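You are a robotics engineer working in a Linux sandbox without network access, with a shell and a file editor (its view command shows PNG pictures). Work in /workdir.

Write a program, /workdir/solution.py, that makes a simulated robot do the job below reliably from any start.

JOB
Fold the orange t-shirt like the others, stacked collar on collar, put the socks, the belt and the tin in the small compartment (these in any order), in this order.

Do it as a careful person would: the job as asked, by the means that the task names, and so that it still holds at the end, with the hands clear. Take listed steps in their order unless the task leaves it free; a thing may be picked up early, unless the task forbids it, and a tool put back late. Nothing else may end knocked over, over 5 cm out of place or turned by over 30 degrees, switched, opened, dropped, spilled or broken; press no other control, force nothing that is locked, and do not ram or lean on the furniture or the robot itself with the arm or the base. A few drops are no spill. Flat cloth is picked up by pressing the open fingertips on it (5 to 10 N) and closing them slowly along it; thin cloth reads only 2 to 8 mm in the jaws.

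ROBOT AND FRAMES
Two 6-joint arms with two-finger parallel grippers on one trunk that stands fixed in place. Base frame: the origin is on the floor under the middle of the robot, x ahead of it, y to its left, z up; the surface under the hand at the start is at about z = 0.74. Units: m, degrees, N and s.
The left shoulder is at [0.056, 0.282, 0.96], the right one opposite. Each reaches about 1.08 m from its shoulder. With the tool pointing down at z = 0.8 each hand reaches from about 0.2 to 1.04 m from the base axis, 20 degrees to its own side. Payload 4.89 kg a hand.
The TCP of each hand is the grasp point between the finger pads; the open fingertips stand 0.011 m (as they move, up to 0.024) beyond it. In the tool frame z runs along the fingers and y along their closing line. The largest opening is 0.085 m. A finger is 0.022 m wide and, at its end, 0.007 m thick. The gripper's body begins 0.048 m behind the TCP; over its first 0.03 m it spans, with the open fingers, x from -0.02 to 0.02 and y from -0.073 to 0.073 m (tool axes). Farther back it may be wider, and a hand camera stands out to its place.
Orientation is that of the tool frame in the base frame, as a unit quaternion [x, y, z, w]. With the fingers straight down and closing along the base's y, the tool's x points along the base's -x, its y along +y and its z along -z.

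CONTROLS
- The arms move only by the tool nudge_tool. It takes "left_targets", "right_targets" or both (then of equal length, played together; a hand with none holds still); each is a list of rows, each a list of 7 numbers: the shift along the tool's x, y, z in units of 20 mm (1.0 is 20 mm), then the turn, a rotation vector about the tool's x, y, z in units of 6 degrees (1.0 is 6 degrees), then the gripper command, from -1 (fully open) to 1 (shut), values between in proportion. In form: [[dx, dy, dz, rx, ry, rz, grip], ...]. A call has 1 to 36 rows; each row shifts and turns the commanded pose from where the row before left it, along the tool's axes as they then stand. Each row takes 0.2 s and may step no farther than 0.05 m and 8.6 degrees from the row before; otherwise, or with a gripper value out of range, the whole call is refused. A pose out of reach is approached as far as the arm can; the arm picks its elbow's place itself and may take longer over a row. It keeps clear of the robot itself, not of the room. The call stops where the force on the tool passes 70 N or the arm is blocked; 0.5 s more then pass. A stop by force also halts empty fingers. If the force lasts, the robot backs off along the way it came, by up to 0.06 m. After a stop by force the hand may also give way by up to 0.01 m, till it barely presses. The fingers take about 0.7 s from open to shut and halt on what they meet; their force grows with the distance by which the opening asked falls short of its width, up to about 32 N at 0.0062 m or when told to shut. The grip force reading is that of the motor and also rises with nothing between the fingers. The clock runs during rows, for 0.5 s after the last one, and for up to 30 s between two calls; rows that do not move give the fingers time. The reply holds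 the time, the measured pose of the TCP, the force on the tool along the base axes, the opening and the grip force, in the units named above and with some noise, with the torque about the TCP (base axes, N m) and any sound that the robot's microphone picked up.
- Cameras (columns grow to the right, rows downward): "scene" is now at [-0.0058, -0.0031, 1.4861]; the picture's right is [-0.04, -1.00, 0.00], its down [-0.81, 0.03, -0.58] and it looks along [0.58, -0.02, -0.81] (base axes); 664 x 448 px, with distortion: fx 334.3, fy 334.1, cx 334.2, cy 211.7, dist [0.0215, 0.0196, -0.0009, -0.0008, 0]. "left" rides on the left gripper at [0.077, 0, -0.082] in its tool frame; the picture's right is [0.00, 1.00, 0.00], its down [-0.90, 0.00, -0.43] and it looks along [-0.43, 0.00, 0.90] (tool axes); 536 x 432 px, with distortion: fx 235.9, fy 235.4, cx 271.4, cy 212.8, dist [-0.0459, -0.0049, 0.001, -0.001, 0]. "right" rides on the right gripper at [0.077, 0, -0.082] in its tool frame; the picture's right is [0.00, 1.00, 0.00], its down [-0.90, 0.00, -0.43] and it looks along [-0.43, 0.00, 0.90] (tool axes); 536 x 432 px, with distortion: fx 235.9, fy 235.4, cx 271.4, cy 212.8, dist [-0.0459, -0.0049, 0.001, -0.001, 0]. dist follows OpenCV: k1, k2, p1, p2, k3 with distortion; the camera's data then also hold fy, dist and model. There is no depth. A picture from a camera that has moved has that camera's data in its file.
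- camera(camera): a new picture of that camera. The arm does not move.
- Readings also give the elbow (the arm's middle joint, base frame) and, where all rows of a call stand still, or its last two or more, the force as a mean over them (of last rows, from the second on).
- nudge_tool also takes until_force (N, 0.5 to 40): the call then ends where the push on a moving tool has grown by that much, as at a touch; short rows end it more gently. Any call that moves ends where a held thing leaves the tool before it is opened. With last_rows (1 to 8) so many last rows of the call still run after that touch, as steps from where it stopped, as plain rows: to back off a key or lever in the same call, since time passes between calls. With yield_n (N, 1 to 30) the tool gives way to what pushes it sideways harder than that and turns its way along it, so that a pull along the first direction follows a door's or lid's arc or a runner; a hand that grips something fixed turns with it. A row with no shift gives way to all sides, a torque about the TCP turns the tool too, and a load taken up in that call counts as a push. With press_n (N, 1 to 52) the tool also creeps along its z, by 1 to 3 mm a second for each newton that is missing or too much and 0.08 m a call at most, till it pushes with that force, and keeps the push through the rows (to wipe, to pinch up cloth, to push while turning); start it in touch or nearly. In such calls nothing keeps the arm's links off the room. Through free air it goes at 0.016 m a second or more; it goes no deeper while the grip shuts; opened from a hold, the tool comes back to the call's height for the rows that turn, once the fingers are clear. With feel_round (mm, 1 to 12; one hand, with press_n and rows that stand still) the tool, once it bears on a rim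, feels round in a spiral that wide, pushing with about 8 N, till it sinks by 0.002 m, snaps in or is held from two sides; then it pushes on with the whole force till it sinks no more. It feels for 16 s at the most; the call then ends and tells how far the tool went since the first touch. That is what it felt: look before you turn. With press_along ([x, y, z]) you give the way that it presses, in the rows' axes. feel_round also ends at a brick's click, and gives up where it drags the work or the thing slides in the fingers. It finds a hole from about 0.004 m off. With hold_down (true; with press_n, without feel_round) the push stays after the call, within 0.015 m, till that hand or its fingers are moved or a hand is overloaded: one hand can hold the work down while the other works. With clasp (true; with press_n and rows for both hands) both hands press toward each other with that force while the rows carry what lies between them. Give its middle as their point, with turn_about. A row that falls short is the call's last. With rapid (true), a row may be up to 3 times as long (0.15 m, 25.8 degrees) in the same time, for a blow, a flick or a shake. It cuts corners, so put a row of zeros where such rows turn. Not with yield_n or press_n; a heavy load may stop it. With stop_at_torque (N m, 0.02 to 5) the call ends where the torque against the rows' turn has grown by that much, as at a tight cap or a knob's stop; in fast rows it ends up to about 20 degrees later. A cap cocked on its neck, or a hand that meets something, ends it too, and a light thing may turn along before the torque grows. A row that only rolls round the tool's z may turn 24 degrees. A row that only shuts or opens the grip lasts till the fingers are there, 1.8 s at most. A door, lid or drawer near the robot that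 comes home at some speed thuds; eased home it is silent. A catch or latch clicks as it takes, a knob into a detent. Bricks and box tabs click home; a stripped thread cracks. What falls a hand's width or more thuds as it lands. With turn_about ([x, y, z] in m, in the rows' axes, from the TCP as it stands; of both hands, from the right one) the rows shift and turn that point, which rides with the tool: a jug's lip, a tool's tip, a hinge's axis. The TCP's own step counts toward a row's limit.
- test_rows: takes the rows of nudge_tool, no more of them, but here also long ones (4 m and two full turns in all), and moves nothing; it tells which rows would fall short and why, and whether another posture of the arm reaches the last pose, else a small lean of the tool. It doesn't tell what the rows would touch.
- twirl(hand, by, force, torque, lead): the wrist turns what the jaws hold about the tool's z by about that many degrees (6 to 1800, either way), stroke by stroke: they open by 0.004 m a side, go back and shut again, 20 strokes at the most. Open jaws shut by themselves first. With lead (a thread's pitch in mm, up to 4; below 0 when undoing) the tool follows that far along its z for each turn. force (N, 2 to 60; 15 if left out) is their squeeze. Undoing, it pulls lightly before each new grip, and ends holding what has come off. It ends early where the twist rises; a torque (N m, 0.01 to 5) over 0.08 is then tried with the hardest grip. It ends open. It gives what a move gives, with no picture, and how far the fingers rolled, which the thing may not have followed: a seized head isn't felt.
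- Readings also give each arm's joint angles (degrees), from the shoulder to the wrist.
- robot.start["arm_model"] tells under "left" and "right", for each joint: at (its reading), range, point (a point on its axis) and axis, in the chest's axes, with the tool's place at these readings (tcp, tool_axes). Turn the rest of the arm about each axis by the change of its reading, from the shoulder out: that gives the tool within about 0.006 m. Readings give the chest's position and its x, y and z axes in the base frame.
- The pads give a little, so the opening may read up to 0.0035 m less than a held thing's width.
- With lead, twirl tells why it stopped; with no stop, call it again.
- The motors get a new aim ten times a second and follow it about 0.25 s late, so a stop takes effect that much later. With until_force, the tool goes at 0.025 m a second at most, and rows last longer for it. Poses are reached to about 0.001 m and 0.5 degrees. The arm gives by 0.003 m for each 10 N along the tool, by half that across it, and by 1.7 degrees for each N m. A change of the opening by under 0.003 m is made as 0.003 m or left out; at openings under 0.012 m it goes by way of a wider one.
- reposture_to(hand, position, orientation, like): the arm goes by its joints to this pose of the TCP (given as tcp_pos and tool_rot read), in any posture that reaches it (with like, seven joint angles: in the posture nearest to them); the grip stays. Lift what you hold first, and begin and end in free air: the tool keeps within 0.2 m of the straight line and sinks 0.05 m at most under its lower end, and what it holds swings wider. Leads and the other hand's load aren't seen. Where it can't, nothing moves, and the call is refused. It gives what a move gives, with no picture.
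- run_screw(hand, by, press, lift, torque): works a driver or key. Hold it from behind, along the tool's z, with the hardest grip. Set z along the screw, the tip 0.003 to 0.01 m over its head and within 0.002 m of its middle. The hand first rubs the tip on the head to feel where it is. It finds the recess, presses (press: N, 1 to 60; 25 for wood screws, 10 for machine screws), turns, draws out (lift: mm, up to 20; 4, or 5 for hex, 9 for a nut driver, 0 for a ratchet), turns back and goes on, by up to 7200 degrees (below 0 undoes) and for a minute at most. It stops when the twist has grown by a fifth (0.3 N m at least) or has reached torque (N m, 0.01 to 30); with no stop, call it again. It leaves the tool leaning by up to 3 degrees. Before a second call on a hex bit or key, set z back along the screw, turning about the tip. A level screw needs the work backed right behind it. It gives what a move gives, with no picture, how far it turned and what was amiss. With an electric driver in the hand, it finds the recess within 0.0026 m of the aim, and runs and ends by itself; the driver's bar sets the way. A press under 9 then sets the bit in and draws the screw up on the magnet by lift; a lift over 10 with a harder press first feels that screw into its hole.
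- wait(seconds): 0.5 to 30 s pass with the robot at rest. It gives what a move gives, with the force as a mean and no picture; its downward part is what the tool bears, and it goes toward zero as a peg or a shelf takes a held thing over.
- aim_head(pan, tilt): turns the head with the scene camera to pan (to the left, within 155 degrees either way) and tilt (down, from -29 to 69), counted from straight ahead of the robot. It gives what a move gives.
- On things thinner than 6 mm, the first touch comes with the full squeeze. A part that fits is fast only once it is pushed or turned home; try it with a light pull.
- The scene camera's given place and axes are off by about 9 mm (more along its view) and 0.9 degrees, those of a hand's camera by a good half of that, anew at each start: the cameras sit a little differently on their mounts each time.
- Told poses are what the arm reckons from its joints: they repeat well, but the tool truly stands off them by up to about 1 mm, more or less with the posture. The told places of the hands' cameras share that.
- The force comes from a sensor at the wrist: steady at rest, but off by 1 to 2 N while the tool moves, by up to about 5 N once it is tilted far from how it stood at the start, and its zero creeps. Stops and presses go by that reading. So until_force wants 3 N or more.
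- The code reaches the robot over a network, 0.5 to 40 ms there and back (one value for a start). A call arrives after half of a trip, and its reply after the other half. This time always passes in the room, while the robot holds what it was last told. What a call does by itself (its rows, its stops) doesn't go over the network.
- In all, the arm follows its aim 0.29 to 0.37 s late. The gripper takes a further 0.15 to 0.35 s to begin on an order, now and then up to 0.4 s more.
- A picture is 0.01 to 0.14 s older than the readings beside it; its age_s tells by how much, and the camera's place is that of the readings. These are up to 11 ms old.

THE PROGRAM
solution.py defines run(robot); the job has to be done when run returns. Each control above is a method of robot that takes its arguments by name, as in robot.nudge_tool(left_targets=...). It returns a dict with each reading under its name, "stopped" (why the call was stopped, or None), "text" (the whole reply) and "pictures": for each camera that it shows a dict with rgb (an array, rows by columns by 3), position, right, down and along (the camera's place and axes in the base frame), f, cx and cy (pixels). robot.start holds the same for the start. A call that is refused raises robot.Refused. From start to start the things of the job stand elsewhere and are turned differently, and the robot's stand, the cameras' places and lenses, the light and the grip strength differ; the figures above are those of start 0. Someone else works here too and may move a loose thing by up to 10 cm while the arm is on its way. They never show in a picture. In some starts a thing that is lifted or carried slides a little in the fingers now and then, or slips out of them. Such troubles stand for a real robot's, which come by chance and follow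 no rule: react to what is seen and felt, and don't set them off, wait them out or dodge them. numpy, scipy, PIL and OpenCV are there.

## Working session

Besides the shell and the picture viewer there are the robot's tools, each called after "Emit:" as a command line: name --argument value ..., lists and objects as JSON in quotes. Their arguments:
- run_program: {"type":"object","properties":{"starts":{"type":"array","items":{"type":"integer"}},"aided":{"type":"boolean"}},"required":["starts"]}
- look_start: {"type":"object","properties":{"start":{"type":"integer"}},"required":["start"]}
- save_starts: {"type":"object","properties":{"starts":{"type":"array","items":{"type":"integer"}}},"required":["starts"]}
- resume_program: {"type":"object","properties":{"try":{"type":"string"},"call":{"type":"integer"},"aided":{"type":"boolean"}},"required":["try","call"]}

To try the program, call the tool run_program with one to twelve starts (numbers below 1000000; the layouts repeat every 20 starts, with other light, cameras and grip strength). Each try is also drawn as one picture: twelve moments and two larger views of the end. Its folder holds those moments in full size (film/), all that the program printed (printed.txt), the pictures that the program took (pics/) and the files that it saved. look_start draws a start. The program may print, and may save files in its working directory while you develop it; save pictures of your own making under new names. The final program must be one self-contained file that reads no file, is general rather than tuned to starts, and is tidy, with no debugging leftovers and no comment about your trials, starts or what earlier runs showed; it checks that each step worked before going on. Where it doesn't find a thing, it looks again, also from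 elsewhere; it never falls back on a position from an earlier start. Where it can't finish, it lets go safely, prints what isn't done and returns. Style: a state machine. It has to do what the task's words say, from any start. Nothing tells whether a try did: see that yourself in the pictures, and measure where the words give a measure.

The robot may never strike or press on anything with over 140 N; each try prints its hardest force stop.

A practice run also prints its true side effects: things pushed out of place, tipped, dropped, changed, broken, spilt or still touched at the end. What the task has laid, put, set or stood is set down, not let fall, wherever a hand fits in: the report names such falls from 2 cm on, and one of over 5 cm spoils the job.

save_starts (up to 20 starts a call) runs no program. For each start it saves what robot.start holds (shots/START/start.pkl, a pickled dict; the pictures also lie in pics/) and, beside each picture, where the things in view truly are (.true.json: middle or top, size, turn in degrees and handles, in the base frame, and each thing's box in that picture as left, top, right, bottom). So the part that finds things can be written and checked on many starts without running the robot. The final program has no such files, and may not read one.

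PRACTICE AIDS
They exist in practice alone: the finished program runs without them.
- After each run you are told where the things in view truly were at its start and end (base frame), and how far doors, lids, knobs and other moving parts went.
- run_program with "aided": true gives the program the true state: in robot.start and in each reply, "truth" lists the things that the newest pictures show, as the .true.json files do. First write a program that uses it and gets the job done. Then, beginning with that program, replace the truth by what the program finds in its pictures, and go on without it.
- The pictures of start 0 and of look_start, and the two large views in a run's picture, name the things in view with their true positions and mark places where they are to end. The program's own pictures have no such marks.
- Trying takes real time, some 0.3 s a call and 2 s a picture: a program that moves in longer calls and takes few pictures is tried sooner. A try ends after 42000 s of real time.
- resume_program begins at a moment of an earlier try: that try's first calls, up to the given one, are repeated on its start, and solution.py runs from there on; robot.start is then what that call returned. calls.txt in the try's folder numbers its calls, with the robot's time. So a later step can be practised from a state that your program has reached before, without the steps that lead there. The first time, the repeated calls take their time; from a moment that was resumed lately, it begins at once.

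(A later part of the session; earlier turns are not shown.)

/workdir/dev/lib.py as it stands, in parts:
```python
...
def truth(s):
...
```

```bash
cd /workdir/dev; cat room.py fake.py t5.py lib.py t8.py e6.py t6.py; ls ../runs; ls ../runs/007_start25 ../runs/007_start25/pics; cat ../runs/007_start25/log.txt | cut -c1-330
```

```text
RES = 0.005
def px(P): return np.stack([(0.85 - P[..., 1]) / RES, (1.25 - P[..., 0]) / RES], -1)
def rect(t):
    u = unit(t['yaw']); v = np.array([-u[1], u[0]]); c = np.array(t['centre'][:2]); s = t['size']
    return np.array([c + i * u * s[0] / 2 + j * v * s[1] / 2 for i, j in ((1, 1), (1, -1), (-1, -1), (-1, 1))])
def true_room(b):
    c = np.array(b.truth()["centre"][:2]); o = np.round((c - [0.43, -0.04]) / 0.05) * 0.05
    m = np.zeros((230, 340), np.uint8)
    cv2.fillPoly(m, [np.int32(px(np.array([[0.17, -0.53], [1.0, -0.53], [1.0, 0.73], [0.17, 0.73]]) + o))], 1)
    for n, g in (('gift box', 0), ('pressing basket', 0.03), ('extras tray', 0)):
        t = b.truth(n)
        if t: cv2.fillPoly(m, [np.int32(px(rect({**t, "size": np.array(t["size"]) + 2 * g})))], 0)
    return (cv2.distanceTransform(m, cv2.DIST_L2, 5) - cv2.distanceTransform(1 - m, cv2.DIST_L2, 5)) * RES
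def dense(P, step=0.02):
    E = np.vstack([np.linspace(a, b, int(np.linalg.norm(b - a) / step) + 1, endpoint=False) for a, b in zip(P, np.roll(P, -1, 0))])
    c = P.mean(0)
    return np.vstack([E, c + (E[::2] - c) * 0.5])
def place(D, P, yaws, xmax):
    P = dense(P); out = []
    X, Y = np.meshgrid(np.arange(0.2, xmax, 0.01), np.arange(-0.4, 0.3, 0.01)); C = np.stack([X.ravel(), Y.ravel()], 1)
    for a in yaws:
        q = np.int32(np.round(px(C[:, None] + P @ rot('z', a)[:2, :2].T)))
        s = D[np.clip(q[..., 1], 0, 229), np.clip(q[..., 0], 0, 339)].min(1); k = s.argmax(); out.append((s[k], a, C[k]))
    return max(out, key=lambda o: o[0])
def sym(h):
    h = np.array(h); return np.vstack([h, h[::-1] * [1, -1]])
"""kinematic stand-in for the robot: checks rows against the limits, counts time"""
import sys, os, pickle, json, numpy as np, importlib.util
from scipy.spatial.transform import Rotation
class Refused(Exception): pass
class Fake:
    Refused = Refused
    def __init__(s, st, truths=None):
        s.start = pickle.load(open(f'/workdir/shots/{st}/start.pkl','rb'))
        s.start['truth'] = json.load(open(f'/workdir/shots/{st}/pics/000_scene.true.json'))['things']
        s.r = dict(s.start); s.truths = truths; s.nlook = 0
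    def nudge_tool(s, left_targets=None, right_targets=None, rapid=False, **kw):
        k = 3 if rapid else 1
        if left_targets and right_targets: assert len(left_targets) == len(right_targets)
        for h, rows in (('left', left_targets), ('right', right_targets)):
            if not rows: continue
            assert len(rows) <= 36
            p = np.array(s.r[h+'_tcp_pos']); R = Rotation.from_quat(s.r[h+'_tool_rot'])
            for r in rows:
                r = np.array(r)
                assert np.linalg.norm(r[:3])*0.02 <= 0.05*k and np.linalg.norm(r[3:6])*6 <= 8.6*k and abs(r[6]) <= 1, (h, r)
                p = p + R.apply(r[:3]*0.02); R = R*Rotation.from_rotvec(r[3:6]*6, degrees=True)
            s.r[h+'_tcp_pos'] = list(p); s.r[h+'_tool_rot'] = list(R.as_quat()); s.r[h+'_grip_width'] = max(0.004, (1-r[6])/2*0.085); n = len(rows)
        s.r['time_s'] += n*0.2+0.5
        return dict(s.r)
    def camera(s, camera):
        if camera == 'left' and s.truths:
            s.truths(s, s.nlook); s.nlook += 1
        return dict(s.r)
    def aim_head(s, **kw): return dict(s.r)
    def wait(s, seconds): s.r['time_s'] += seconds; return dict(s.r)
def load(path='/workdir/solution.py'):
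    sp = importlib.util.spec_from_file_location('sol', path); m = importlib.util.module_from_spec(sp); sp.loader.exec_module(m); return m
from fake import *
def tr(s,n):
    t=[x for x in s.r['truth'] if x['name']=='orange t-shirt'][0]
    txt=open('log.txt').read().split('variant')[-1]
    import re
    key='lay1 ' if n==0 else 'lay2 '
    l=[x for x in txt.splitlines() if x.startswith(key)][-1]; v=[float(x) for x in re.findall(r'-?\d+\.?\d*(?:e-?\d+)?',l[5:])]
    a=np.radians(v[1]); d=np.array([np.cos(a),np.sin(a)]); e=np.array([-d[1],d[0]]); c=np.array(v[2:4])
    f=lambda u,w: [*(c+d*u+e*w),.742]
    if n==0:
        k=1 if abs(v[1])<45 else -1
        t.update(own_corners=[f(-.16,.15*k),f(-.16,-.15*k),f(.13,-.2*k),f(.13,.2*k)],centre=f(0,0))
    else: t.update(own_corners=[f(-.21,.159),f(-.21,-.159),f(.1,-.2),f(.1,.2)],centre=f(0,0),neck=f(.21,0))
for st in map(int,sys.argv[1:]):
    os.makedirs(f'/tmp/x_start{st}',exist_ok=True); os.chdir(f'/tmp/x_start{st}'); open('log.txt','w')
    m=load()
    try: m.run(Fake(st%20,tr))
    except Exception as e: print('ERR',st,repr(e)[:200])
    L=open('log.txt').read().splitlines()
    import re
    bad=[re.sub(r' off.*','',x.split('] ')[1]) for x in L if 'slack' in x and (float(x.split('slack ')[1].split()[0])<0 or float(x.split('clear ')[1].split()[0])<0.02)]
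    print(st,[x for x in L if x.startswith('lay')],[x for x in L if 'slack' in x][-1][:14],bad)
import glob,json,os,sys,types,cv2,numpy as np
def module(*names):
    m=types.ModuleType('m'); src=''.join(open('/workdir/dev/'+n+'.py').read() for n in names); open('/tmp/mod.py','w').write(src); exec(compile(src,'/tmp/mod.py','exec'),m.__dict__); return m
def pic(f):
    d=json.load(open(f[:-4]+'.json')); d['rgb']=cv2.imread(f)[:,:,::-1].copy(); return d
def views(m,run,s,skip0=True):
    cams={h:m.Camera() for h in m.HANDS}; out=[]
    for f in sorted(glob.glob(f'/workdir/runs/{run}_start{s}/pics/*.png')):
        n,h=os.path.basename(f)[:-4].split('_')
        if h in cams and (n!='000' or not skip0):
            v=m.View(pic(f),cams[h]); v.n=int(n); v.hand=h; out.append(v)
    return out,cams
def truth(s):
    T={}
    for k in (s%20,s%20+20):
      for f in glob.glob(f'/workdir/shots/{k}/pics/*.true.json'):
        for t in json.load(open(f))['things']:
            n=t['name']
            if n=='folded t-shirt' and t['centre'][2]<0.77: continue
            T.setdefault(n,t)
    return T
def up(im):
    im=np.asarray(im)
    if im.dtype==bool: im=im*255
    return np.ascontiguousarray(np.clip(im,0,255).astype(np.uint8)[::-1,::-1])
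from util import sheet,label
SURVEY=[62,69,78,70,72,77,71,73,75,67,76,61]
np.set_printoptions(precision=3,suppress=True,linewidth=200)
from lib import *
import re,ast
m=module('arm','eye','things','cloth'); ims=[]
jobs=[('007',s) for s in (8,28,48,5,25,11,0,3,14,34,19,17)]
which=sys.argv[1]
for run,s in jobs:
    V,c=views(m,run,s,False); T=truth(s)
    log=[l for l in open(f'/workdir/runs/{run}_start{s}/log.txt') if l.startswith('TRUTH')]
    tr={l.split()[1]:ast.literal_eval(l.split(' ',2)[2]) for l in log if 'None' not in l}
    looks={'laid1':(11,12),'laid2':(24,25),'side1':(39,40),'side-1':(54,55)}
    if s==5: looks={'laid1':(11,12),'laid2':(25,26),'side1':(40,41),'side-1':(55,56)}
    good=[v for v in V if v.n==0 or any(v.n in x for x in looks.values())]
    m.balance(good[:4]); m.calibrate(good)
    if which not in tr: continue
    t=tr[which]; W=[v for v in V if v.n in looks[which]]
    sh=m.Shirt(W,t['centre'],lambda xy:np.ones(xy.shape[:-1],bool)); h=sh.hem(); P=np.array(t['own_corners'])[:2,:2]
    out=f"{s} area {sh.area:.3f} cut {sh.cut} sun {None if sh.sun is None else round(len(sh.sun)*4e-6,4)} sea {None if sh.sea is None else round(len(sh.sea)*4e-6,4)}"
    im=sh.image.copy(); g=sh.grid
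    for q in np.int32(g.cells(sh.ring)+.5): im[q[0],q[1]]=(0,0,255)
    dot=lambda p,col:cv2.circle(im,tuple(np.int32(g.cells(p)+.5)[::-1].tolist()),3,col,1)
    for p in P: dot(p,(0,255,0))
    dot(t['neck'][:2],(0,255,0))
    if h is not None:
        A=m.turned(m.heading(h[1]-h[0])+90)
        out+=' hem '+' '.join(str(np.round((p-P[np.argmin(m.norm(P-p))])@A*1000)) for p in h)+f' w {m.norm(h[1]-h[0]):.3f}'
        dot(h[0],(255,0,0)); dot(h[1],(255,0,255))
        if which=='laid2':
            yaw=m.heading(sh.sun.mean(0)-h.mean(0)); n=sh.neck(yaw); dot(n,(255,0,0)); out+=f" neck {np.round((n-t['neck'][:2])@A*1000)} len {m.norm(n-h.mean(0)):.3f} sun-neck {np.round((sh.sun.mean(0)-n)@m.turned(yaw),3)}"
    if which.startswith('side'):
        yaw=m.heading(sh.sun.mean(0)-P.mean(0)*0-sh.centre); n=sh.neck(m.heading(np.array(t['neck'][:2])-sh.sun.mean(0))); dot(n,(255,0,0))
    print(out); ims.append(label(up(im)[60:-60,60:-60],s))
sheet(ims,6,'/tmp/%s.png'%which)

def run(robot):
    b = Bot(robot)
    for x, y, z, yaw in ((0.42, 0.2, 1.1, 0), (0.55, 0.12, 1.08, -90), (0.55, 0.26, 1.08, 90), (0.62, 0.25, 1.0, 0)):
        b.fast({h: [pose((x, SIDE[h] * y), z, SIDE[h] * yaw, gap=FULL)] for h in HANDS}, "view")
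        b.shot("left", "right")
    b.shot("scene")
    t = b.truth("gift box")
    if t:
        c = np.array(t["centre"][:2])
        for du, z, yaw in ((0.02, 1.05, 0), (0.14, 0.95, -150)):
            b.fast({"left": [ARMS["left"].leaning(pose(c + [du, 0], z, yaw, gap=FULL))], "right": [pose((0.45, -0.2), 1.08, 0, gap=FULL)]}, "box")
            b.shot("left")
    t = b.truth("extras tray")
    if t:
        c = np.array(t["centre"][:2])
        b.fast({"left": [ARMS["left"].leaning(pose(c, 0.89, -150, gap=FULL))]}, "tray")
        b.shot("left")
from lib import *
import time
m=module('arm','eye','things','cloth'); ims=[]
for s in SURVEY:
    V,c=views(m,'009',s); T=truth(s); t0=time.time(); m.balance(V[:8]); m.calibrate(V[:9]); V=V[:9]
    room=m.Room(V); p=m.Pile(V,m.Pile.find(V[:8])); b=m.Box(V,p)
    sh=m.Shirt(V,(0.55,0.0),lambda xy:(room.grid.read(room.edge,xy)>-0.02)&~b.covers(xy)); room.furnish(sh,b); t0=time.time()-t0
    tp=T['folded t-shirt']; tc=T['small compartment']
    out=f"{s} {t0:.1f}s pile d={np.round((p.centre-tp['centre'][:2])@m.turned(p.yaw)*1000)} yaw {m.nearest(p.yaw-tp['yaw'],0,90):.1f} {p.length:.3f} {p.width:.3f} top {p.top:.3f} | box {b.contrast:.2f} rim {b.rim:.3f} w {b.width:.3f} l {b.length:.3f} depth {b.depth:.3f} d={np.round((b.slot(0)-tc['top'][:2])@m.turned(b.yaw)*1000)} yaw {m.nearest(b.yaw-tc['yaw'],0,90):.1f}"
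    g=m.Grid((0.7,0.2),(0.35,0.5),0.002)
    for n in m.ITEMS:
        it=m.Item.find(n,V,g,~b.covers(g.xy)&~sh.covers(g.xy)&(room.grid.read(room.edge,g.xy)>0))
        out+=f" | {n} "+(f"{np.round((it.centre-T[n]['centre'][:2])*1000)} {it.length*1000:.0f}x{it.width*1000:.0f}" if it else 'NONE')
    print(out)
    im=m.mosaic(V,room.grid,0.74)[0]*0.8; im[~room.table]*=0.3
    for k,col in enumerate([(255,0,0),(255,255,0),(0,255,255),(255,0,255)]): im[np.abs(room.gaps[k]+0.004)<0.003]=col
    for q in np.int32(room.grid.cells(sh.ring)+.5): im[q[0],q[1]]=(0,0,255)
    ims.append(label(cv2.resize(up(im),None,fx=1.4,fy=1.4),s))
sheet(ims,4,'/tmp/a.png')
002_start0
003_start0
003_start14
003_start3
003_start9
004_start0
005_start0
006_start0
006_start11
006_start13
006_start14
006_start15
006_start19
006_start3
006_start4
006_start5
006_start6
006_start7
006_start8
007_start0
007_start11
007_start14
007_start17
007_start19
007_start25
007_start28
007_start3
007_start34
007_start48
007_start5
007_start8
009_start61
009_start62
009_start67
009_start69
009_start70
009_start71
009_start72
009_start73
009_start75
009_start76
009_start77
009_start78
../runs/007_start25:
calls.txt
film
film.png
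log.txt
pics
printed.txt
solution.py

../runs/007_start25/pics:
000_left.json
000_left.png
000_right.json
000_right.png
000_scene.json
000_scene.png
006_scene.json
006_scene.png
011_left.json
011_left.png
012_right.json
012_right.png
013_scene.json
013_scene.png
019_scene.json
019_scene.png
024_left.json
024_left.png
025_right.json
025_right.png
026_scene.json
026_scene.png
032_scene.json
032_scene.png
033_left.json
033_left.png
034_right.json
034_right.png
039_left.json
039_left.png
040_right.json
040_right.png
041_scene.json
041_scene.png
047_scene.json
047_scene.png
048_left.json
048_left.png
049_right.json
049_right.png
054_left.json
054_left.png
055_right.json
055_right.png
056_scene.json
056_scene.png
062_scene.json
062_scene.png
063_left.json
063_left.png
064_right.json
064_right.png
066_scene.json
066_scene.png
069_left.json
069_left.png
070_right.json
070_right.png
071_scene.json
071_scene.png
variant (1, 'along', 35, 0.17, 0.025, 'H1', 'along')
TRUTH start {'centre': [0.584, -0.107, 0.774], 'corners': [[0.634, -0.221, 0.751], [0.679, -0.165, 0.776], [0.514, -0.009, 0.744], [0.485, -0.052, 0.746]], 'top_z': 0.857, 'own_corners': [[0.504, -0.115, 0.742], [0.576, -0.103, 0.741], [0.633, -0.204, 0.741], [0.529, -0.031, 0.741]], 'lies_open': 0.19, 'neck': [0.671, -0.13, 0.7
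[  1 t=2.1 real=7] over n=6 slack 0.217 clear 0.053 off=0.000 stop=None | l [ 0.533 -0.037  0.83 ] [36. -0.  0.] F[0.3 0.3 0.9] w=35.5 | r [ 0.629 -0.197  0.83 ] [27.  0. -0.] F[-0.2  0.2  0.1] w=36.5
[  2 t=3.4 real=62] near n=3 slack 0.251 clear 0.052 off=0.001 stop=None | l [ 0.534 -0.038  0.748] [36.  0.  0.] F[0.  0.  1.4] w=35.5 | r [ 0.63  -0.196  0.748] [27. -0. -0.] F[-0.3  0.2  0.2] w=36.5
[  3 t=5.5 real=235] pinch n=4 slack 0.258 clear 0.053 off=0.002 stop=None | l [ 0.534 -0.038  0.745] [36.  0. -0.] F[ 0.9 -1.1  6.7] w=3.5 | r [ 0.63  -0.197  0.742] [27. -0.  0.] F[-1.1  0.   6.9] w=3.2
lay1 0.03 0 [ 0.53 -0.09]
[  4 t=8.9 real=423] lift1 n=12 slack 0.185 clear 0.055 off=0.002 stop=None | l [0.371 0.094 1.071] [ 0. -0.  0.] F[ 0.2 -0.3 -0.3] w=3.5 | r [ 0.369 -0.275  1.068] [0. 0. 0.] F[ 0.3  0.8 -0.6] w=3.2
TRUTH hang1 {'centre': [0.368, -0.055, 0.981], 'corners': [[0.352, -0.275, 1.078], [0.393, -0.281, 1.068], [0.391, 0.135, 1.026], [0.327, 0.119, 1.061]], 'top_z': 1.086, 'own_corners': [[0.353, 0.104, 0.812], [0.386, -0.189, 0.787], [0.368, -0.275, 1.072], [0.359, 0.111, 1.01]], 'lies_open': 0.19, 'neck': [0.375, -0.059, 0.965]}
[  6 t=11.6 real=531] lay1 n=10 slack 0.193 clear 0.264 off=0.001 stop=None | l [0.66  0.099 0.755] [0. 0. 0.] F[-0.4 -1.1  0.7] w=3.5 | r [ 0.66  -0.28   0.755] [-0.  0.  0.] F[0.3 0.7 0.2] w=3.2
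[  7 t=13.8 real=595] release n=5 slack 0.233 clear 0.245 off=0.002 stop=None | l [0.661 0.13  0.84 ] [0. 0. 0.] F[ 0.4  0.1 -0.2] w=40.3 | r [ 0.66 -0.31  0.84] [0. 0. 0.] F[-0.2  0.2 -0.3] w=40.3
[  8 t=15.5 real=599] view n=5 slack 0.248 clear 0.147 off=0.001 stop=None | l [0.469 0.06  1.04 ] [-0.  0.  0.] F[ 0.2 -0.1  0.4] w=85.1 | r [ 0.47 -0.24  1.04] [0. 0. 0.] F[-0.1  0.5 -0.2] w=85.1
TRUTH laid1 {'centre': [0.584, -0.061, 0.747], 'corners': [[0.393, -0.213, 0.748], [0.695, -0.287, 0.743], [0.686, 0.111, 0.757], [0.381, 0.082, 0.752]], 'top_z': 0.777, 'own_corners': [[0.383, 0.082, 0.742], [0.398, -0.206, 0.742], [0.667, -0.287, 0.749], [0.611, 0.117, 0.747]], 'lies_open': 0.71, 'neck': [0.591, -0.062, 0.742]
phi2 92.98146121998218 hem 0.28839036044916616
[ 12 t=17.6 real=609] over n=6 slack 0.148 clear 0.130 off=0.001 stop=None | l [0.393 0.067 0.83 ] [-87.  -0.  -0.] F[0.  0.  0.6] w=35.8 | r [ 0.406 -0.191  0.83 ] [93. -0. -0.] F[ 0.   0.  -0.6] w=36.5
[ 13 t=18.9 real=622] near n=3 slack 0.123 clear 0.130 off=0.001 stop=None | l [0.394 0.069 0.747] [-87.  -0.   0.] F[-0.2 -0.2  0.9] w=35.8 | r [ 0.407 -0.191  0.747] [93. -0.  0.] F[-0.5  0.2  0.2] w=36.5
[ 14 t=22.4 real=744] pinch n=4 slack 0.122 clear 0.130 off=0.002 stop=None | l [0.394 0.068 0.742] [-87.   0.   0.] F[1.2 0.6 5.3] w=3.2 | r [ 0.408 -0.192  0.742] [93.  0.  0.] F[0.5 1.2 5.7] w=3.5
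lay2 0.0159845 30 [ 0.63 -0.12]
[ 15 t=27.0 real=930] lift2 n=19 slack 0.009 clear 0.131 off=0.004 stop=None | l [0.768 0.122 1.188] [-60.  22.  12.] F[-0.1 -0.3 -1.2] w=3.2 | r [ 0.909 -0.119  1.186] [120.  24.  12.] F[-1.1  0.9 -0.5] w=3.5
TRUTH hang2 {'centre': [0.861, 0.005, 0.988], 'corners': [[0.922, -0.145, 1.188], [1.008, -0.089, 0.872], [0.783, 0.17, 0.857], [0.754, 0.139, 1.196]], 'top_z': 1.203, 'own_corners': [[0.758, 0.135, 1.189], [0.915, -0.133, 1.186], [0.997, -0.081, 0.879], [0.764, 0.128, 0.85]], 'lies_open': 0.18, 'neck': [0.88, 0.003, 0.791]}
[ 17 t=30.9 real=1091] lay2 n=16 slack 0.025 clear 0.109 off=0.002 stop=None | l [ 0.395 -0.092  0.749] [-60.   9.   5.] F[ 1.1 -0.6 -0.3] w=3.2 | r [ 0.537 -0.336  0.749] [120.   9.   5.] F[-0.3  1.6  0. ] w=3.5
[ 18 t=33.2 real=1161] release n=5 slack 0.122 clear 0.109 off=0.002 stop=None | l [ 0.383 -0.099  0.834] [-60.   9.   5.] F[-0.5  0.4 -0.7] w=30.1 | r [ 0.523 -0.343  0.834] [120.   9.   5.] F[ 0.4 -0.2 -0.1] w=29.4
[ 19 t=35.5 real=1169] view n=8 slack 0.175 clear 0.107 off=0.002 stop=None | l [0.551 0.009 1.04 ] [-0. -0.  0.] F[0.3 0.  0.3] w=85.1 | r [ 0.55  -0.249  1.041] [ 0.  0. -0.] F[0.4 0.2 0. ] w=85.1
TRUTH laid2 {'centre': [0.639, -0.121, 0.745], 'corners': [[0.522, -0.361, 0.742], [0.855, -0.215, 0.755], [0.669, 0.111, 0.758], [0.37, -0.089, 0.742]], 'top_z': 0.777, 'own_corners': [[0.37, -0.089, 0.742], [0.527, -0.362, 0.75], [0.814, -0.183, 0.766], [0.657, 0.074, 0.741]], 'lies_open': 0.89, 'neck': [0.791, -0.054, 0.741]}
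shape [[-0.392, 0.157], [-0.374, -0.157], [-0.037, -0.126], [-0.063, 0.174]]
[ 23 t=37.0 real=1178] over n=4 slack 0.120 clear 0.112 off=0.001 stop=None | l [0.73  0.014 0.83 ] [27. -0. -0.] F[ 0.7 -0.1  0.7] w=35.8 | r [ 0.414 -0.146  0.83 ] [27. -0. -0.] F[ 0.5  0.6 -0.1] w=35.8
[ 24 t=38.3 real=1196] near n=3 slack 0.125 clear 0.177 off=0.001 stop=None | l [0.73  0.014 0.746] [27.  0. -0.] F[0.3 0.  0.8] w=35.8 | r [ 0.415 -0.146  0.746] [27. -0. -0.] F[ 0.3 -0.2  0.3] w=35.5
[ 25 t=41.6 real=1322] pinch n=4 slack 0.131 clear 0.177 off=0.002 stop=None | l [0.73  0.012 0.742] [27.  0.  0.] F[0.8 0.1 5.4] w=3.8 | r [ 0.414 -0.146  0.743] [27. -0.  1.] F[-0.1 -0.7  5.8] w=3.2
[ 26 t=44.3 real=1407] ridge n=10 slack 0.010 clear 0.179 off=0.003 stop=None | l [ 0.8   -0.119  0.908] [27.  4. -8.] F[-0.3  0.1 -0.4] w=3.8 | r [ 0.48  -0.282  0.91 ] [27. -0. -0.] F[ 0.1  0.4 -0.4] w=3.2
TRUTH ridge {'centre': [0.678, -0.199, 0.819], 'corners': [[0.516, -0.36, 0.748], [0.849, -0.216, 0.754], [0.859, -0.09, 0.789], [0.458, -0.281, 0.905]], 'top_z': 0.925, 'own_corners': [[0.461, -0.286, 0.859], [0.516, -0.36, 0.748], [0.81, -0.181, 0.766], [0.761, -0.13, 0.771]], 'lies_open': 0.32, 'neck': [0.844, -0.096, 0.84]}
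[ 30 t=46.7 real=1488] under n=8 slack 0.038 clear 0.178 off=0.001 stop=None | l [0.729 0.023 0.752] [ 27.  16. -31.] F[-0.1 -0.9  0.4] w=3.8 | r [ 0.409 -0.139  0.752] [ 27.  16. -31.] F[ 1.4 -0.4  0.5] w=3.2
[ 31 t=49.5 real=1536] release n=6 slack 0.209 clear 0.176 off=0.001 stop=None | l [0.714 0.05  0.838] [ 27.   8. -15.] F[ 0.3  0.1 -0.1] w=28.2 | r [ 0.396 -0.112  0.836] [ 27.   8. -16.] F[ 0.6 -0.1  0.4] w=28.2
[ 32 t=51.3 real=1543] view n=5 slack 0.163 clear 0.107 off=0.001 stop=None | l [ 0.551 -0.014  1.041] [-0.  0. -0.] F[0.1 0.2 0.1] w=85.1 | r [ 0.55  -0.275  1.039] [-0. -0.  0.] F[-0.4  0.1  0.7] w=85.1
TRUTH side1 {'centre': [0.644, -0.132, 0.746], 'corners': [[0.508, -0.348, 0.748], [0.844, -0.206, 0.755], [0.764, 0.049, 0.753], [0.388, -0.137, 0.751]], 'top_z': 0.777, 'own_corners': [[0.416, -0.193, 0.744], [0.508, -0.348, 0.748], [0.804, -0.172, 0.766], [0.752, -0.11, 0.741]], 'lies_open': 0.7, 'neck': [0.804, -0.017, 0.742
[ 36 t=53.2 real=1553] over n=6 slack 0.004 clear 0.107 off=0.003 stop=None | l [ 0.821 -0.106  0.827] [27. 10.  6.] F[-0.7  0.4  0.3] w=36.5 | r [ 0.489 -0.278  0.831] [27.  0. -0.] F[ 0.6 -0.2  0.2] w=35.5
[ 37 t=54.5 real=1565] near n=3 slack 0.008 clear 0.158 off=0.001 stop=None | l [ 0.823 -0.106  0.746] [28. 11.  6.] F[-0.4  0.4  0.4] w=36.5 | r [ 0.489 -0.278  0.746] [27. -0. -0.] F[ 0.  -0.3  0.7] w=35.8
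[ 38 t=60.8 real=1776] pinch n=4 slack 0.012 clear 0.158 off=0.003 stop=None | l [ 0.824 -0.106  0.744] [27. 11.  5.] F[0.5 0.7 6.5] w=3.8 | r [ 0.488 -0.278  0.743] [27.  0. -0.] F[-0.2  0.6  6.3] w=4.5
[ 39 t=63.5 real=1851] ridge n=10 slack 0.024 clear 0.152 off=0.001 stop=None | l [0.755 0.029 0.909] [27. 10.  6.] F[-0.1  0.5 -0.4] w=3.8 | r [ 0.418 -0.145  0.911] [27. -0.  0.] F[ 0.3  0.1 -0.4] w=4.5
TRUTH ridge {'centre': [0.604, -0.058, 0.814], 'corners': [[0.417, -0.195, 0.742], [0.76, -0.067, 0.749], [0.778, 0.06, 0.778], [0.384, -0.137, 0.759]], 'top_z': 0.923, 'own_corners': [[0.417, -0.195, 0.742], [0.41, -0.165, 0.855], [0.706, -0.025, 0.777], [0.72, -0.078, 0.765]], 'lies_open': 0.28, 'neck': [0.773, 0.041, 0.83]}
[ 43 t=66.0 real=1932] under n=9 slack 0.009 clear 0.154 off=0.001 stop=None | l [ 0.821 -0.098  0.751] [27. 16. 15.] F[-1.1  1.3 -0.2] w=3.8 | r [ 0.483 -0.271  0.751] [ 28. -16.  31.] F[ 0.   0.1 -0.2] w=4.5
[ 44 t=68.5 real=1981] release n=6 slack 0.009 clear 0.157 off=0.001 stop=None | l [ 0.835 -0.124  0.836] [27. 20.  8.] F[-0.4  0.6 -0.3] w=28.2 | r [ 0.498 -0.297  0.837] [27. -8. 16.] F[-0.1 -0.2 -0.3] w=28.5
[ 45 t=70.5 real=1987] view n=6 slack 0.047 clear 0.107 off=0.001 stop=None | l [0.549 0.021 1.04 ] [0. 0. 0.] F[-0.5 -0.2  0. ] w=85.1 | r [ 0.55  -0.237  1.04 ] [ 0. -0. -0.] F[ 0.1  0.2 -0.5] w=85.1
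TRUTH side-1 {'centre': [0.633, -0.112, 0.749], 'corners': [[0.472, -0.291, 0.744], [0.838, -0.094, 0.759], [0.764, 0.048, 0.756], [0.388, -0.138, 0.749]], 'top_z': 0.769, 'own_corners': [[0.418, -0.195, 0.741], [0.45, -0.237, 0.742], [0.713, -0.039, 0.753], [0.726, -0.089, 0.755]], 'lies_open': 0.51, 'neck': [0.805, -0.018, 0.7
strip [[-0.421, -0.09], [-0.005, -0.083], [-0.006, 0.077], [-0.426, 0.084]]
[ 49 t=72.9 real=1996] over n=8 slack 0.190 clear 0.018 off=0.002 stop=None | l [ 0.583 -0.05   0.83 ] [-63.  -0.  -0.] F[ 0.4 -0.2  0.3] w=40.3 | r [ 0.652 -0.181  0.83 ] [117.   0.   0.] F[ 0.1  0.2 -0.3] w=40.3
[ 50 t=74.2 real=2008] near n=3 slack 0.202 clear 0.018 off=0.000 stop=None | l [ 0.583 -0.049  0.749] [-63.   0.  -0.] F[ 0.1 -0.1  0.6] w=40.3 | r [ 0.649 -0.181  0.749] [117.  -0.  -0.] F[0.2 0.2 0.6] w=40.3
[ 51 t=80.5 real=2266] pinch n=4 slack 0.202 clear 0.018 off=0.001 stop=None | l [ 0.584 -0.049  0.744] [-63.   0.  -0.] F[0.7 0.4 6.4] w=6.1 | r [ 0.65  -0.181  0.744] [117.   0.   0.] F[ 0.5 -1.1  5.1] w=6.1
[ 52 t=85.2 real=2408] carry n=20 slack 0.009 clear 0.016 off=0.004 stop=None | l [0.651 0.356 1.024] [-87.  -0.  -0.] F[ 0.3 -0.2  0. ] w=5.1 | r [0.655 0.209 1.024] [93.  5.  3.] F[ 0.2  0.1 -0.3] w=3.8
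TRUTH carry {'centre': [0.653, 0.282, 0.929], 'corners': [[0.688, 0.191, 0.875], [0.698, 0.385, 0.85], [0.616, 0.361, 0.821], [0.59, 0.213, 0.842]], 'top_z': 1.04, 'own_corners': [[0.643, 0.329, 0.817], [0.641, 0.233, 0.828], [0.667, 0.284, 0.883], [0.643, 0.272, 0.867]], 'lies_open': 0.12, 'neck': [0.683, 0.296, 0.82]}
[ 56 t=88.5 real=2520] put n=13 slack 0.013 clear 0.018 off=0.001 stop=None | l [0.424 0.344 0.803] [-87.  15.   1.] F[-0.2  0.3  0.5] w=5.1 | r [0.432 0.196 0.803] [93. 15.  1.] F[ 0.9  0.2 -0.1] w=3.8
TRUTH put {'centre': [0.517, 0.275, 0.8], 'corners': [[0.431, 0.179, 0.806], [0.614, 0.185, 0.812], [0.596, 0.392, 0.791], [0.422, 0.356, 0.798]], 'top_z': 0.829, 'own_corners': [[0.613, 0.334, 0.792], [0.605, 0.219, 0.791], [0.576, 0.278, 0.8], [0.569, 0.27, 0.792]], 'lies_open': 0.29, 'neck': [0.626, 0.292, 0.787]}
[ 58 t=90.6 real=2568] release n=5 slack 0.017 clear 0.019 off=0.001 stop=None | l [0.408 0.343 0.888] [-87.  15.   1.] F[-0.4  0.1 -0.3] w=30.1 | r [0.417 0.195 0.887] [93. 15.  1.] F[ 0.1  0.  -0.4] w=30.1
[ 59 t=92.7 real=2573] view n=7 slack 0.084 clear 0.030 off=0.001 stop=None | l [0.463 0.336 1.039] [ 0. -0. -0.] F[0.  0.3 0.2] w=85.1 | r [0.462 0.115 1.04 ] [-0. -0.  0.] F[ 0.3  0.7 -0.1] w=85.1
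TRUTH end {'centre': [0.517, 0.275, 0.8], 'corners': [[0.425, 0.179, 0.803], [0.616, 0.186, 0.809], [0.597, 0.392, 0.789], [0.416, 0.355, 0.805]], 'top_z': 0.828, 'own_corners': [[0.614, 0.334, 0.792], [0.606, 0.219, 0.791], [0.577, 0.278, 0.799], [0.57, 0.27, 0.792]], 'lies_open': 0.29, 'neck': [0.627, 0.293, 0.787]}
```

View /workdir/runs/007_start25/film.png

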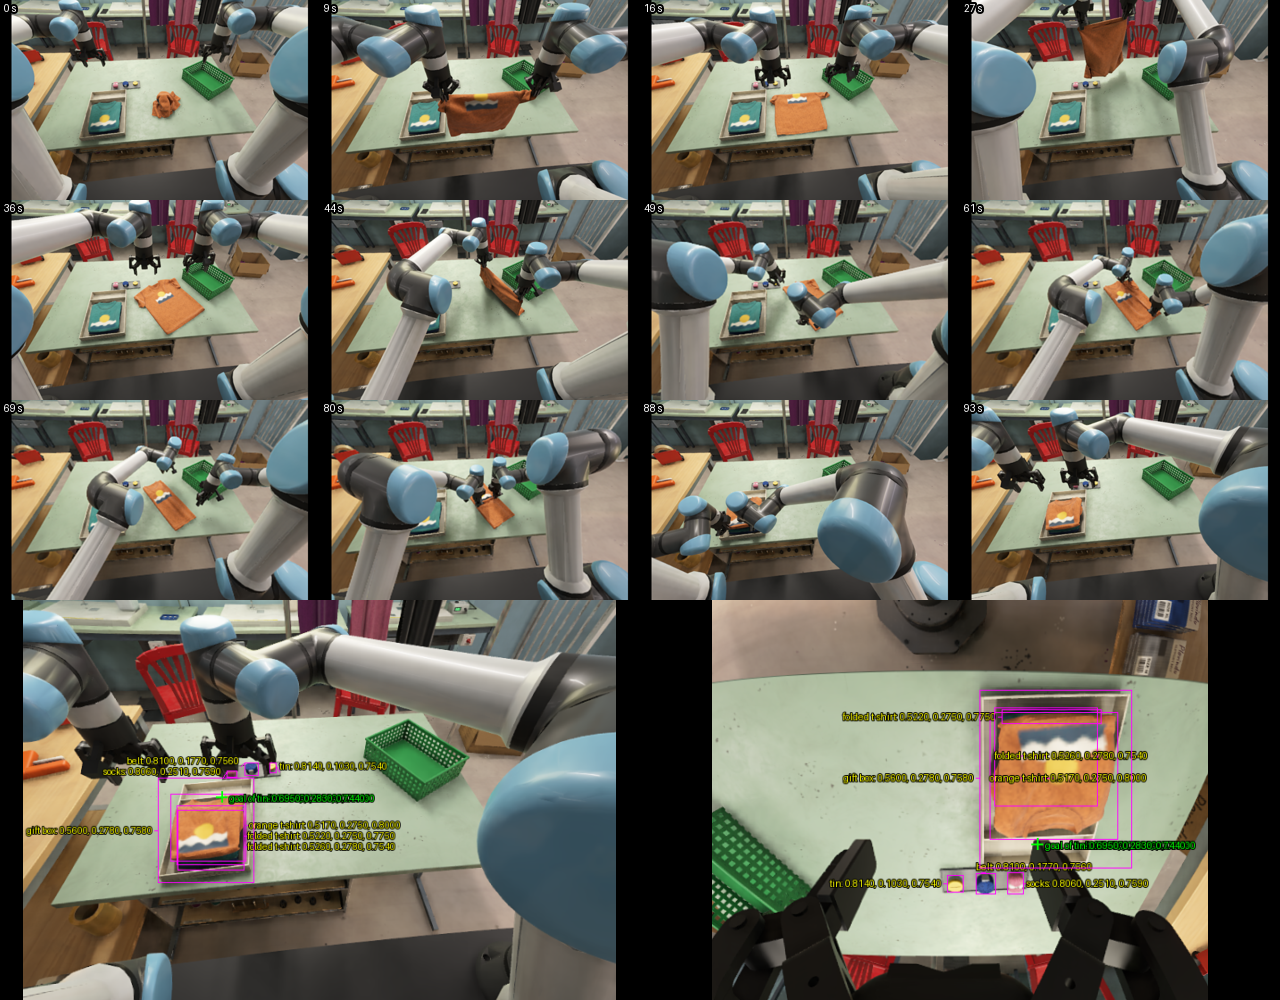

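View /workdir/start0/pics/000_scene.png

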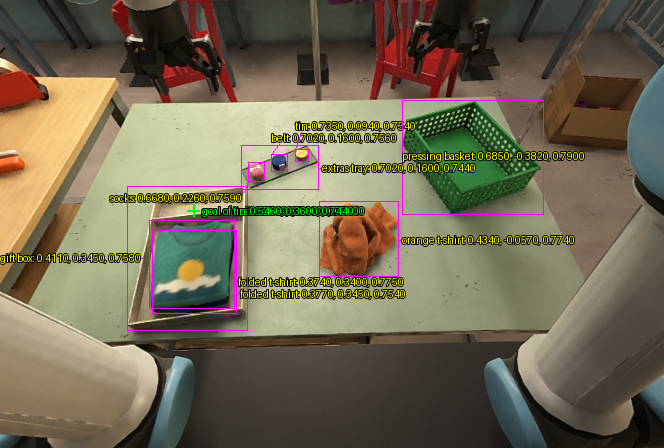

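```bash
cd /workdir/dev; cat util.py v1.py v2.py; python3 - <<'E'
from lib import *
for s in range(20):
    T=truth(s)
    f=lambda n:(np.round(T[n]['centre'][:2],2).tolist(),round(T[n].get('yaw',0))) if n in T and 'centre' in T[n] else None
    print(s,'heap',f('orange t-shirt')[0],'pile',f('folded t-shirt'),'tray',f('extras tray'),'basket',f('pressing basket'),'socks',f('socks') if 'socks' in T else None)
T=truth(0)
for k,v in T.items(): print(k,{a:b for a,b in v.items() if a not in('name','box')})
E
```

```text
import json,glob,cv2,numpy as np,pickle,os,sys
from base import *
def load(png):
    d=json.load(open(png[:-4]+'.json')); d['rgb']=cv2.imread(png)[:,:,::-1].copy(); return Cam(d)
def ortho(cam,x0=0.1,x1=1.25,y0=-0.85,y1=0.85,res=0.004,z=0.74):
    xs=np.arange(x1,x0,-res); ys=np.arange(y1,y0,-res)
    X,Y=np.meshgrid(xs,ys,indexing='ij')
    uv=cam.project(np.stack([X,Y,np.full_like(X,z)],-1)).astype(np.float32)
    return cv2.remap(cam.rgb,uv[...,0],uv[...,1],cv2.INTER_CUBIC)
def grid(im,x0,x1,y0,y1,res,step=0.1):
    im=im.copy()
    for x in np.arange(np.ceil(x0/step)*step,x1,step):
        r=int(round((x1-x)/res)); im[r:r+1,::3]=(255,255,255); cv2.putText(im,f'{x:.2f}',(0,r-1),0,0.35,(255,255,0),1)
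    for y in np.arange(np.ceil(y0/step)*step,y1,step):
        c=int(round((y1-y)/res)); im[::3,c:c+1]=(255,255,255); cv2.putText(im,f'{y:.2f}',(c+1,10),0,0.35,(255,255,0),1)
    return im
def sheet(ims,cols,path,scale=1.0):
    h=max(i.shape[0] for i in ims); w=max(i.shape[1] for i in ims)
    rows=(len(ims)+cols-1)//cols; out=np.zeros((rows*h,cols*w,3),np.uint8)
    for k,i in enumerate(ims):
        if i.ndim==2: i=np.dstack([i]*3)
        out[k//cols*h:k//cols*h+i.shape[0],k%cols*w:k%cols*w+i.shape[1]]=i
    if scale!=1: out=cv2.resize(out,None,fx=scale,fy=scale,interpolation=cv2.INTER_AREA if scale<1 else cv2.INTER_CUBIC)
    cv2.imwrite(path,out[:,:,::-1])
def label(im,t):
    im=np.ascontiguousarray(im); cv2.putText(im,str(t),(4,im.shape[0]-6),0,0.55,(0,0,0),3); cv2.putText(im,str(t),(4,im.shape[0]-6),0,0.55,(255,255,0),1); return im
from util import *
run=sys.argv[1]; sts=[int(a) for a in sys.argv[3:]]; mode=sys.argv[2]
ims=[]
for s in sts:
    d=f'/workdir/runs/{run}_start{s}/pics/'
    fs=sorted(glob.glob(d+'*_scene.png'))[1:]
    lefts={int(os.path.basename(f)[:3]) for f in glob.glob(d+'*_left.png')}
    t=json.load(open(f'/workdir/shots/{s%20}/pics/000_scene.true.json'))['things'][0]['centre']
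    row=[]
    for f in fs:
        c=load(f)
        row.append(label(ortho(c,t[0]-0.27,t[0]+0.33,t[1]-0.34,t[1]+0.3,0.0026),f'{s}:{os.path.basename(f)[:3]}'))
    print(s,[os.path.basename(f)[:3] for f in fs],sorted(lefts))
    row=[row[i] if i<len(row) else row[0]*0 for i in map(int,mode.split(','))]
    ims+=row
sheet(ims,len(mode.split(',')),'/tmp/a.png')
from util import *
# usage: v2.py out cols half res  run:start:pic:cx:cy ...
out,cols,half,res=sys.argv[1],int(sys.argv[2]),float(sys.argv[3]),float(sys.argv[4]); ims=[]
for a in sys.argv[5:]:
    run,s,n,cx,cy=a.split(':'); cx=float(cx); cy=float(cy)
    c=load(glob.glob(f'/workdir/runs/{run}_start{s}/pics/{n}_*.png')[0])
    ims.append(label(grid(ortho(c,cx-half,cx+half,cy-half,cy+half,res,0.744),cx-half,cx+half,cy-half,cy+half,res),f'{s}:{n}'))
sheet(ims,cols,out)
0 heap [0.43, -0.06] pile ([0.37, 0.34], -83) tray ([0.7, 0.16], -63) basket ([0.68, -0.38], 19) socks ([0.67, 0.23], -63)
1 heap [0.58, 0.03] pile ([0.53, 0.31], -101) tray ([0.84, 0.35], 93) basket ([0.88, -0.33], 8) socks ([0.84, 0.28], 93)
2 heap [0.58, -0.06] pile ([0.54, 0.3], -79) tray ([0.84, 0.19], 87) basket ([0.7, -0.36], 16) socks ([0.84, 0.12], 87)
3 heap [0.43, -0.06] pile ([0.39, 0.35], -81) tray ([0.69, 0.29], 84) basket ([0.73, -0.36], -12) socks ([0.68, 0.21], 84)
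4 heap [0.53, -0.02] pile ([0.47, 0.32], -85) tray ([0.79, 0.36], -97) basket ([0.73, -0.31], 0) socks ([0.8, 0.44], -97)
5 heap [0.58, -0.11] pile ([0.52, 0.28], -87) tray ([0.81, 0.18], -87) basket ([0.79, -0.45], 29) socks ([0.81, 0.25], -87)
6 heap [0.43, -0.01] pile ([0.39, 0.31], -90) tray ([0.68, 0.3], -85) basket ([0.68, -0.33], 23) socks ([0.67, 0.37], -85)
7 heap [0.43, -0.12] pile ([0.37, 0.21], -92) tray ([0.67, 0.24], 85) basket ([0.66, -0.5], -10) socks ([0.66, 0.17], 85)
8 heap [0.48, -0.06] pile ([0.42, 0.32], -94) tray ([0.75, 0.21], -91) basket ([0.71, -0.46], -5) socks ([0.75, 0.28], -91)
9 heap [0.43, -0.02] pile ([0.37, 0.28], -87) tray ([0.67, 0.3], -91) basket ([0.68, -0.31], -26) socks ([0.67, 0.38], -91)
10 heap [0.43, 0.09] pile ([0.38, 0.5], -81) tray ([0.66, 0.27], -180) basket ([0.57, -0.26], 17) socks ([0.74, 0.27], -180)
11 heap [0.58, -0.06] pile ([0.53, 0.29], -91) tray ([0.83, 0.3], -104) basket ([0.8, -0.39], -12) socks ([0.85, 0.37], -104)
12 heap [0.43, 0.03] pile ([0.36, 0.37], -91) tray ([0.66, 0.34], -103) basket ([0.53, -0.32], -15) socks ([0.68, 0.41], -103)
13 heap [0.58, 0.03] pile ([0.54, 0.45], -80) tray ([0.81, 0.23], 0) basket ([0.9, -0.33], 13) socks ([0.74, 0.23], 0)
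14 heap [0.48, -0.07] pile ([0.43, 0.34], -94) tray ([0.74, 0.27], -81) basket ([0.75, -0.4], -18) socks ([0.73, 0.35], -81)
15 heap [0.43, 0.08] pile ([0.38, 0.5], -82) tray ([0.71, 0.4], -114) basket ([0.72, -0.29], -13) socks ([0.74, 0.46], -114)
16 heap [0.43, -0.06] pile ([0.38, 0.22], -76) tray ([0.71, 0.12], 102) basket ([0.7, -0.43], -8) socks ([0.72, 0.05], 102)
17 heap [0.53, -0.07] pile ([0.47, 0.3], -88) tray ([0.81, 0.18], -125) basket ([0.67, -0.37], 8) socks ([0.85, 0.24], -125)
18 heap [0.48, -0.01] pile ([0.41, 0.25], -89) tray ([0.76, 0.25], -63) basket ([0.62, -0.36], -18) socks ([0.72, 0.32], -63)
19 heap [0.48, -0.07] pile ([0.43, 0.32], -93) tray ([0.71, 0.25], -92) basket ([0.6, -0.38], 3) socks ([0.71, 0.32], -92)
orange t-shirt {'centre': [0.434, -0.057, 0.774], 'corners': [[0.484, -0.171, 0.751], [0.529, -0.115, 0.776], [0.364, 0.042, 0.744], [0.335, -0.002, 0.746]], 'top_z': 0.857, 'own_corners': [[0.354, -0.064, 0.742], [0.426, -0.053, 0.741], [0.483, -0.154, 0.741], [0.379, 0.019, 0.741]], 'lies_open': 0.19, 'neck': [0.521, -0.08, 0.748]}
socks {'centre': [0.668, 0.226, 0.759], 'size': [0.036, 0.056, 0.03], 'yaw': -63.0, 'tilt': 0, 'foot_top_z': [0.744, 0.774]}
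small compartment {'top': [0.546, 0.36, 0.744], 'size': [0.23, 0.07], 'yaw': -83.0}
belt {'centre': [0.702, 0.16, 0.756], 'size': [0.044, 0.046, 0.025], 'yaw': -63.0, 'tilt': 0, 'foot_top_z': [0.744, 0.769]}
tin {'centre': [0.735, 0.094, 0.754], 'size': [0.038, 0.037, 0.02], 'yaw': -63.0, 'tilt': 0, 'foot_top_z': [0.744, 0.764]}
pressing basket {'centre': [0.685, -0.382, 0.79], 'size': [0.296, 0.236, 0.1], 'yaw': 19.0, 'tilt': 0, 'foot_top_z': [0.74, 0.84]}
folded t-shirt {'centre': [0.374, 0.34, 0.775], 'size': [0.189, 0.229, 0.021], 'yaw': -83.0, 'tilt': 0, 'foot_top_z': [0.765, 0.786]}
gift box {'centre': [0.411, 0.345, 0.758], 'size': [0.24, 0.35, 0.036], 'yaw': -83.0, 'tilt': 0, 'foot_top_z': [0.74, 0.776]}
extras tray {'centre': [0.702, 0.16, 0.744], 'size': [0.22, 0.08, 0.008], 'yaw': -63.0, 'tilt': 0, 'foot_top_z': [0.74, 0.748]}
```

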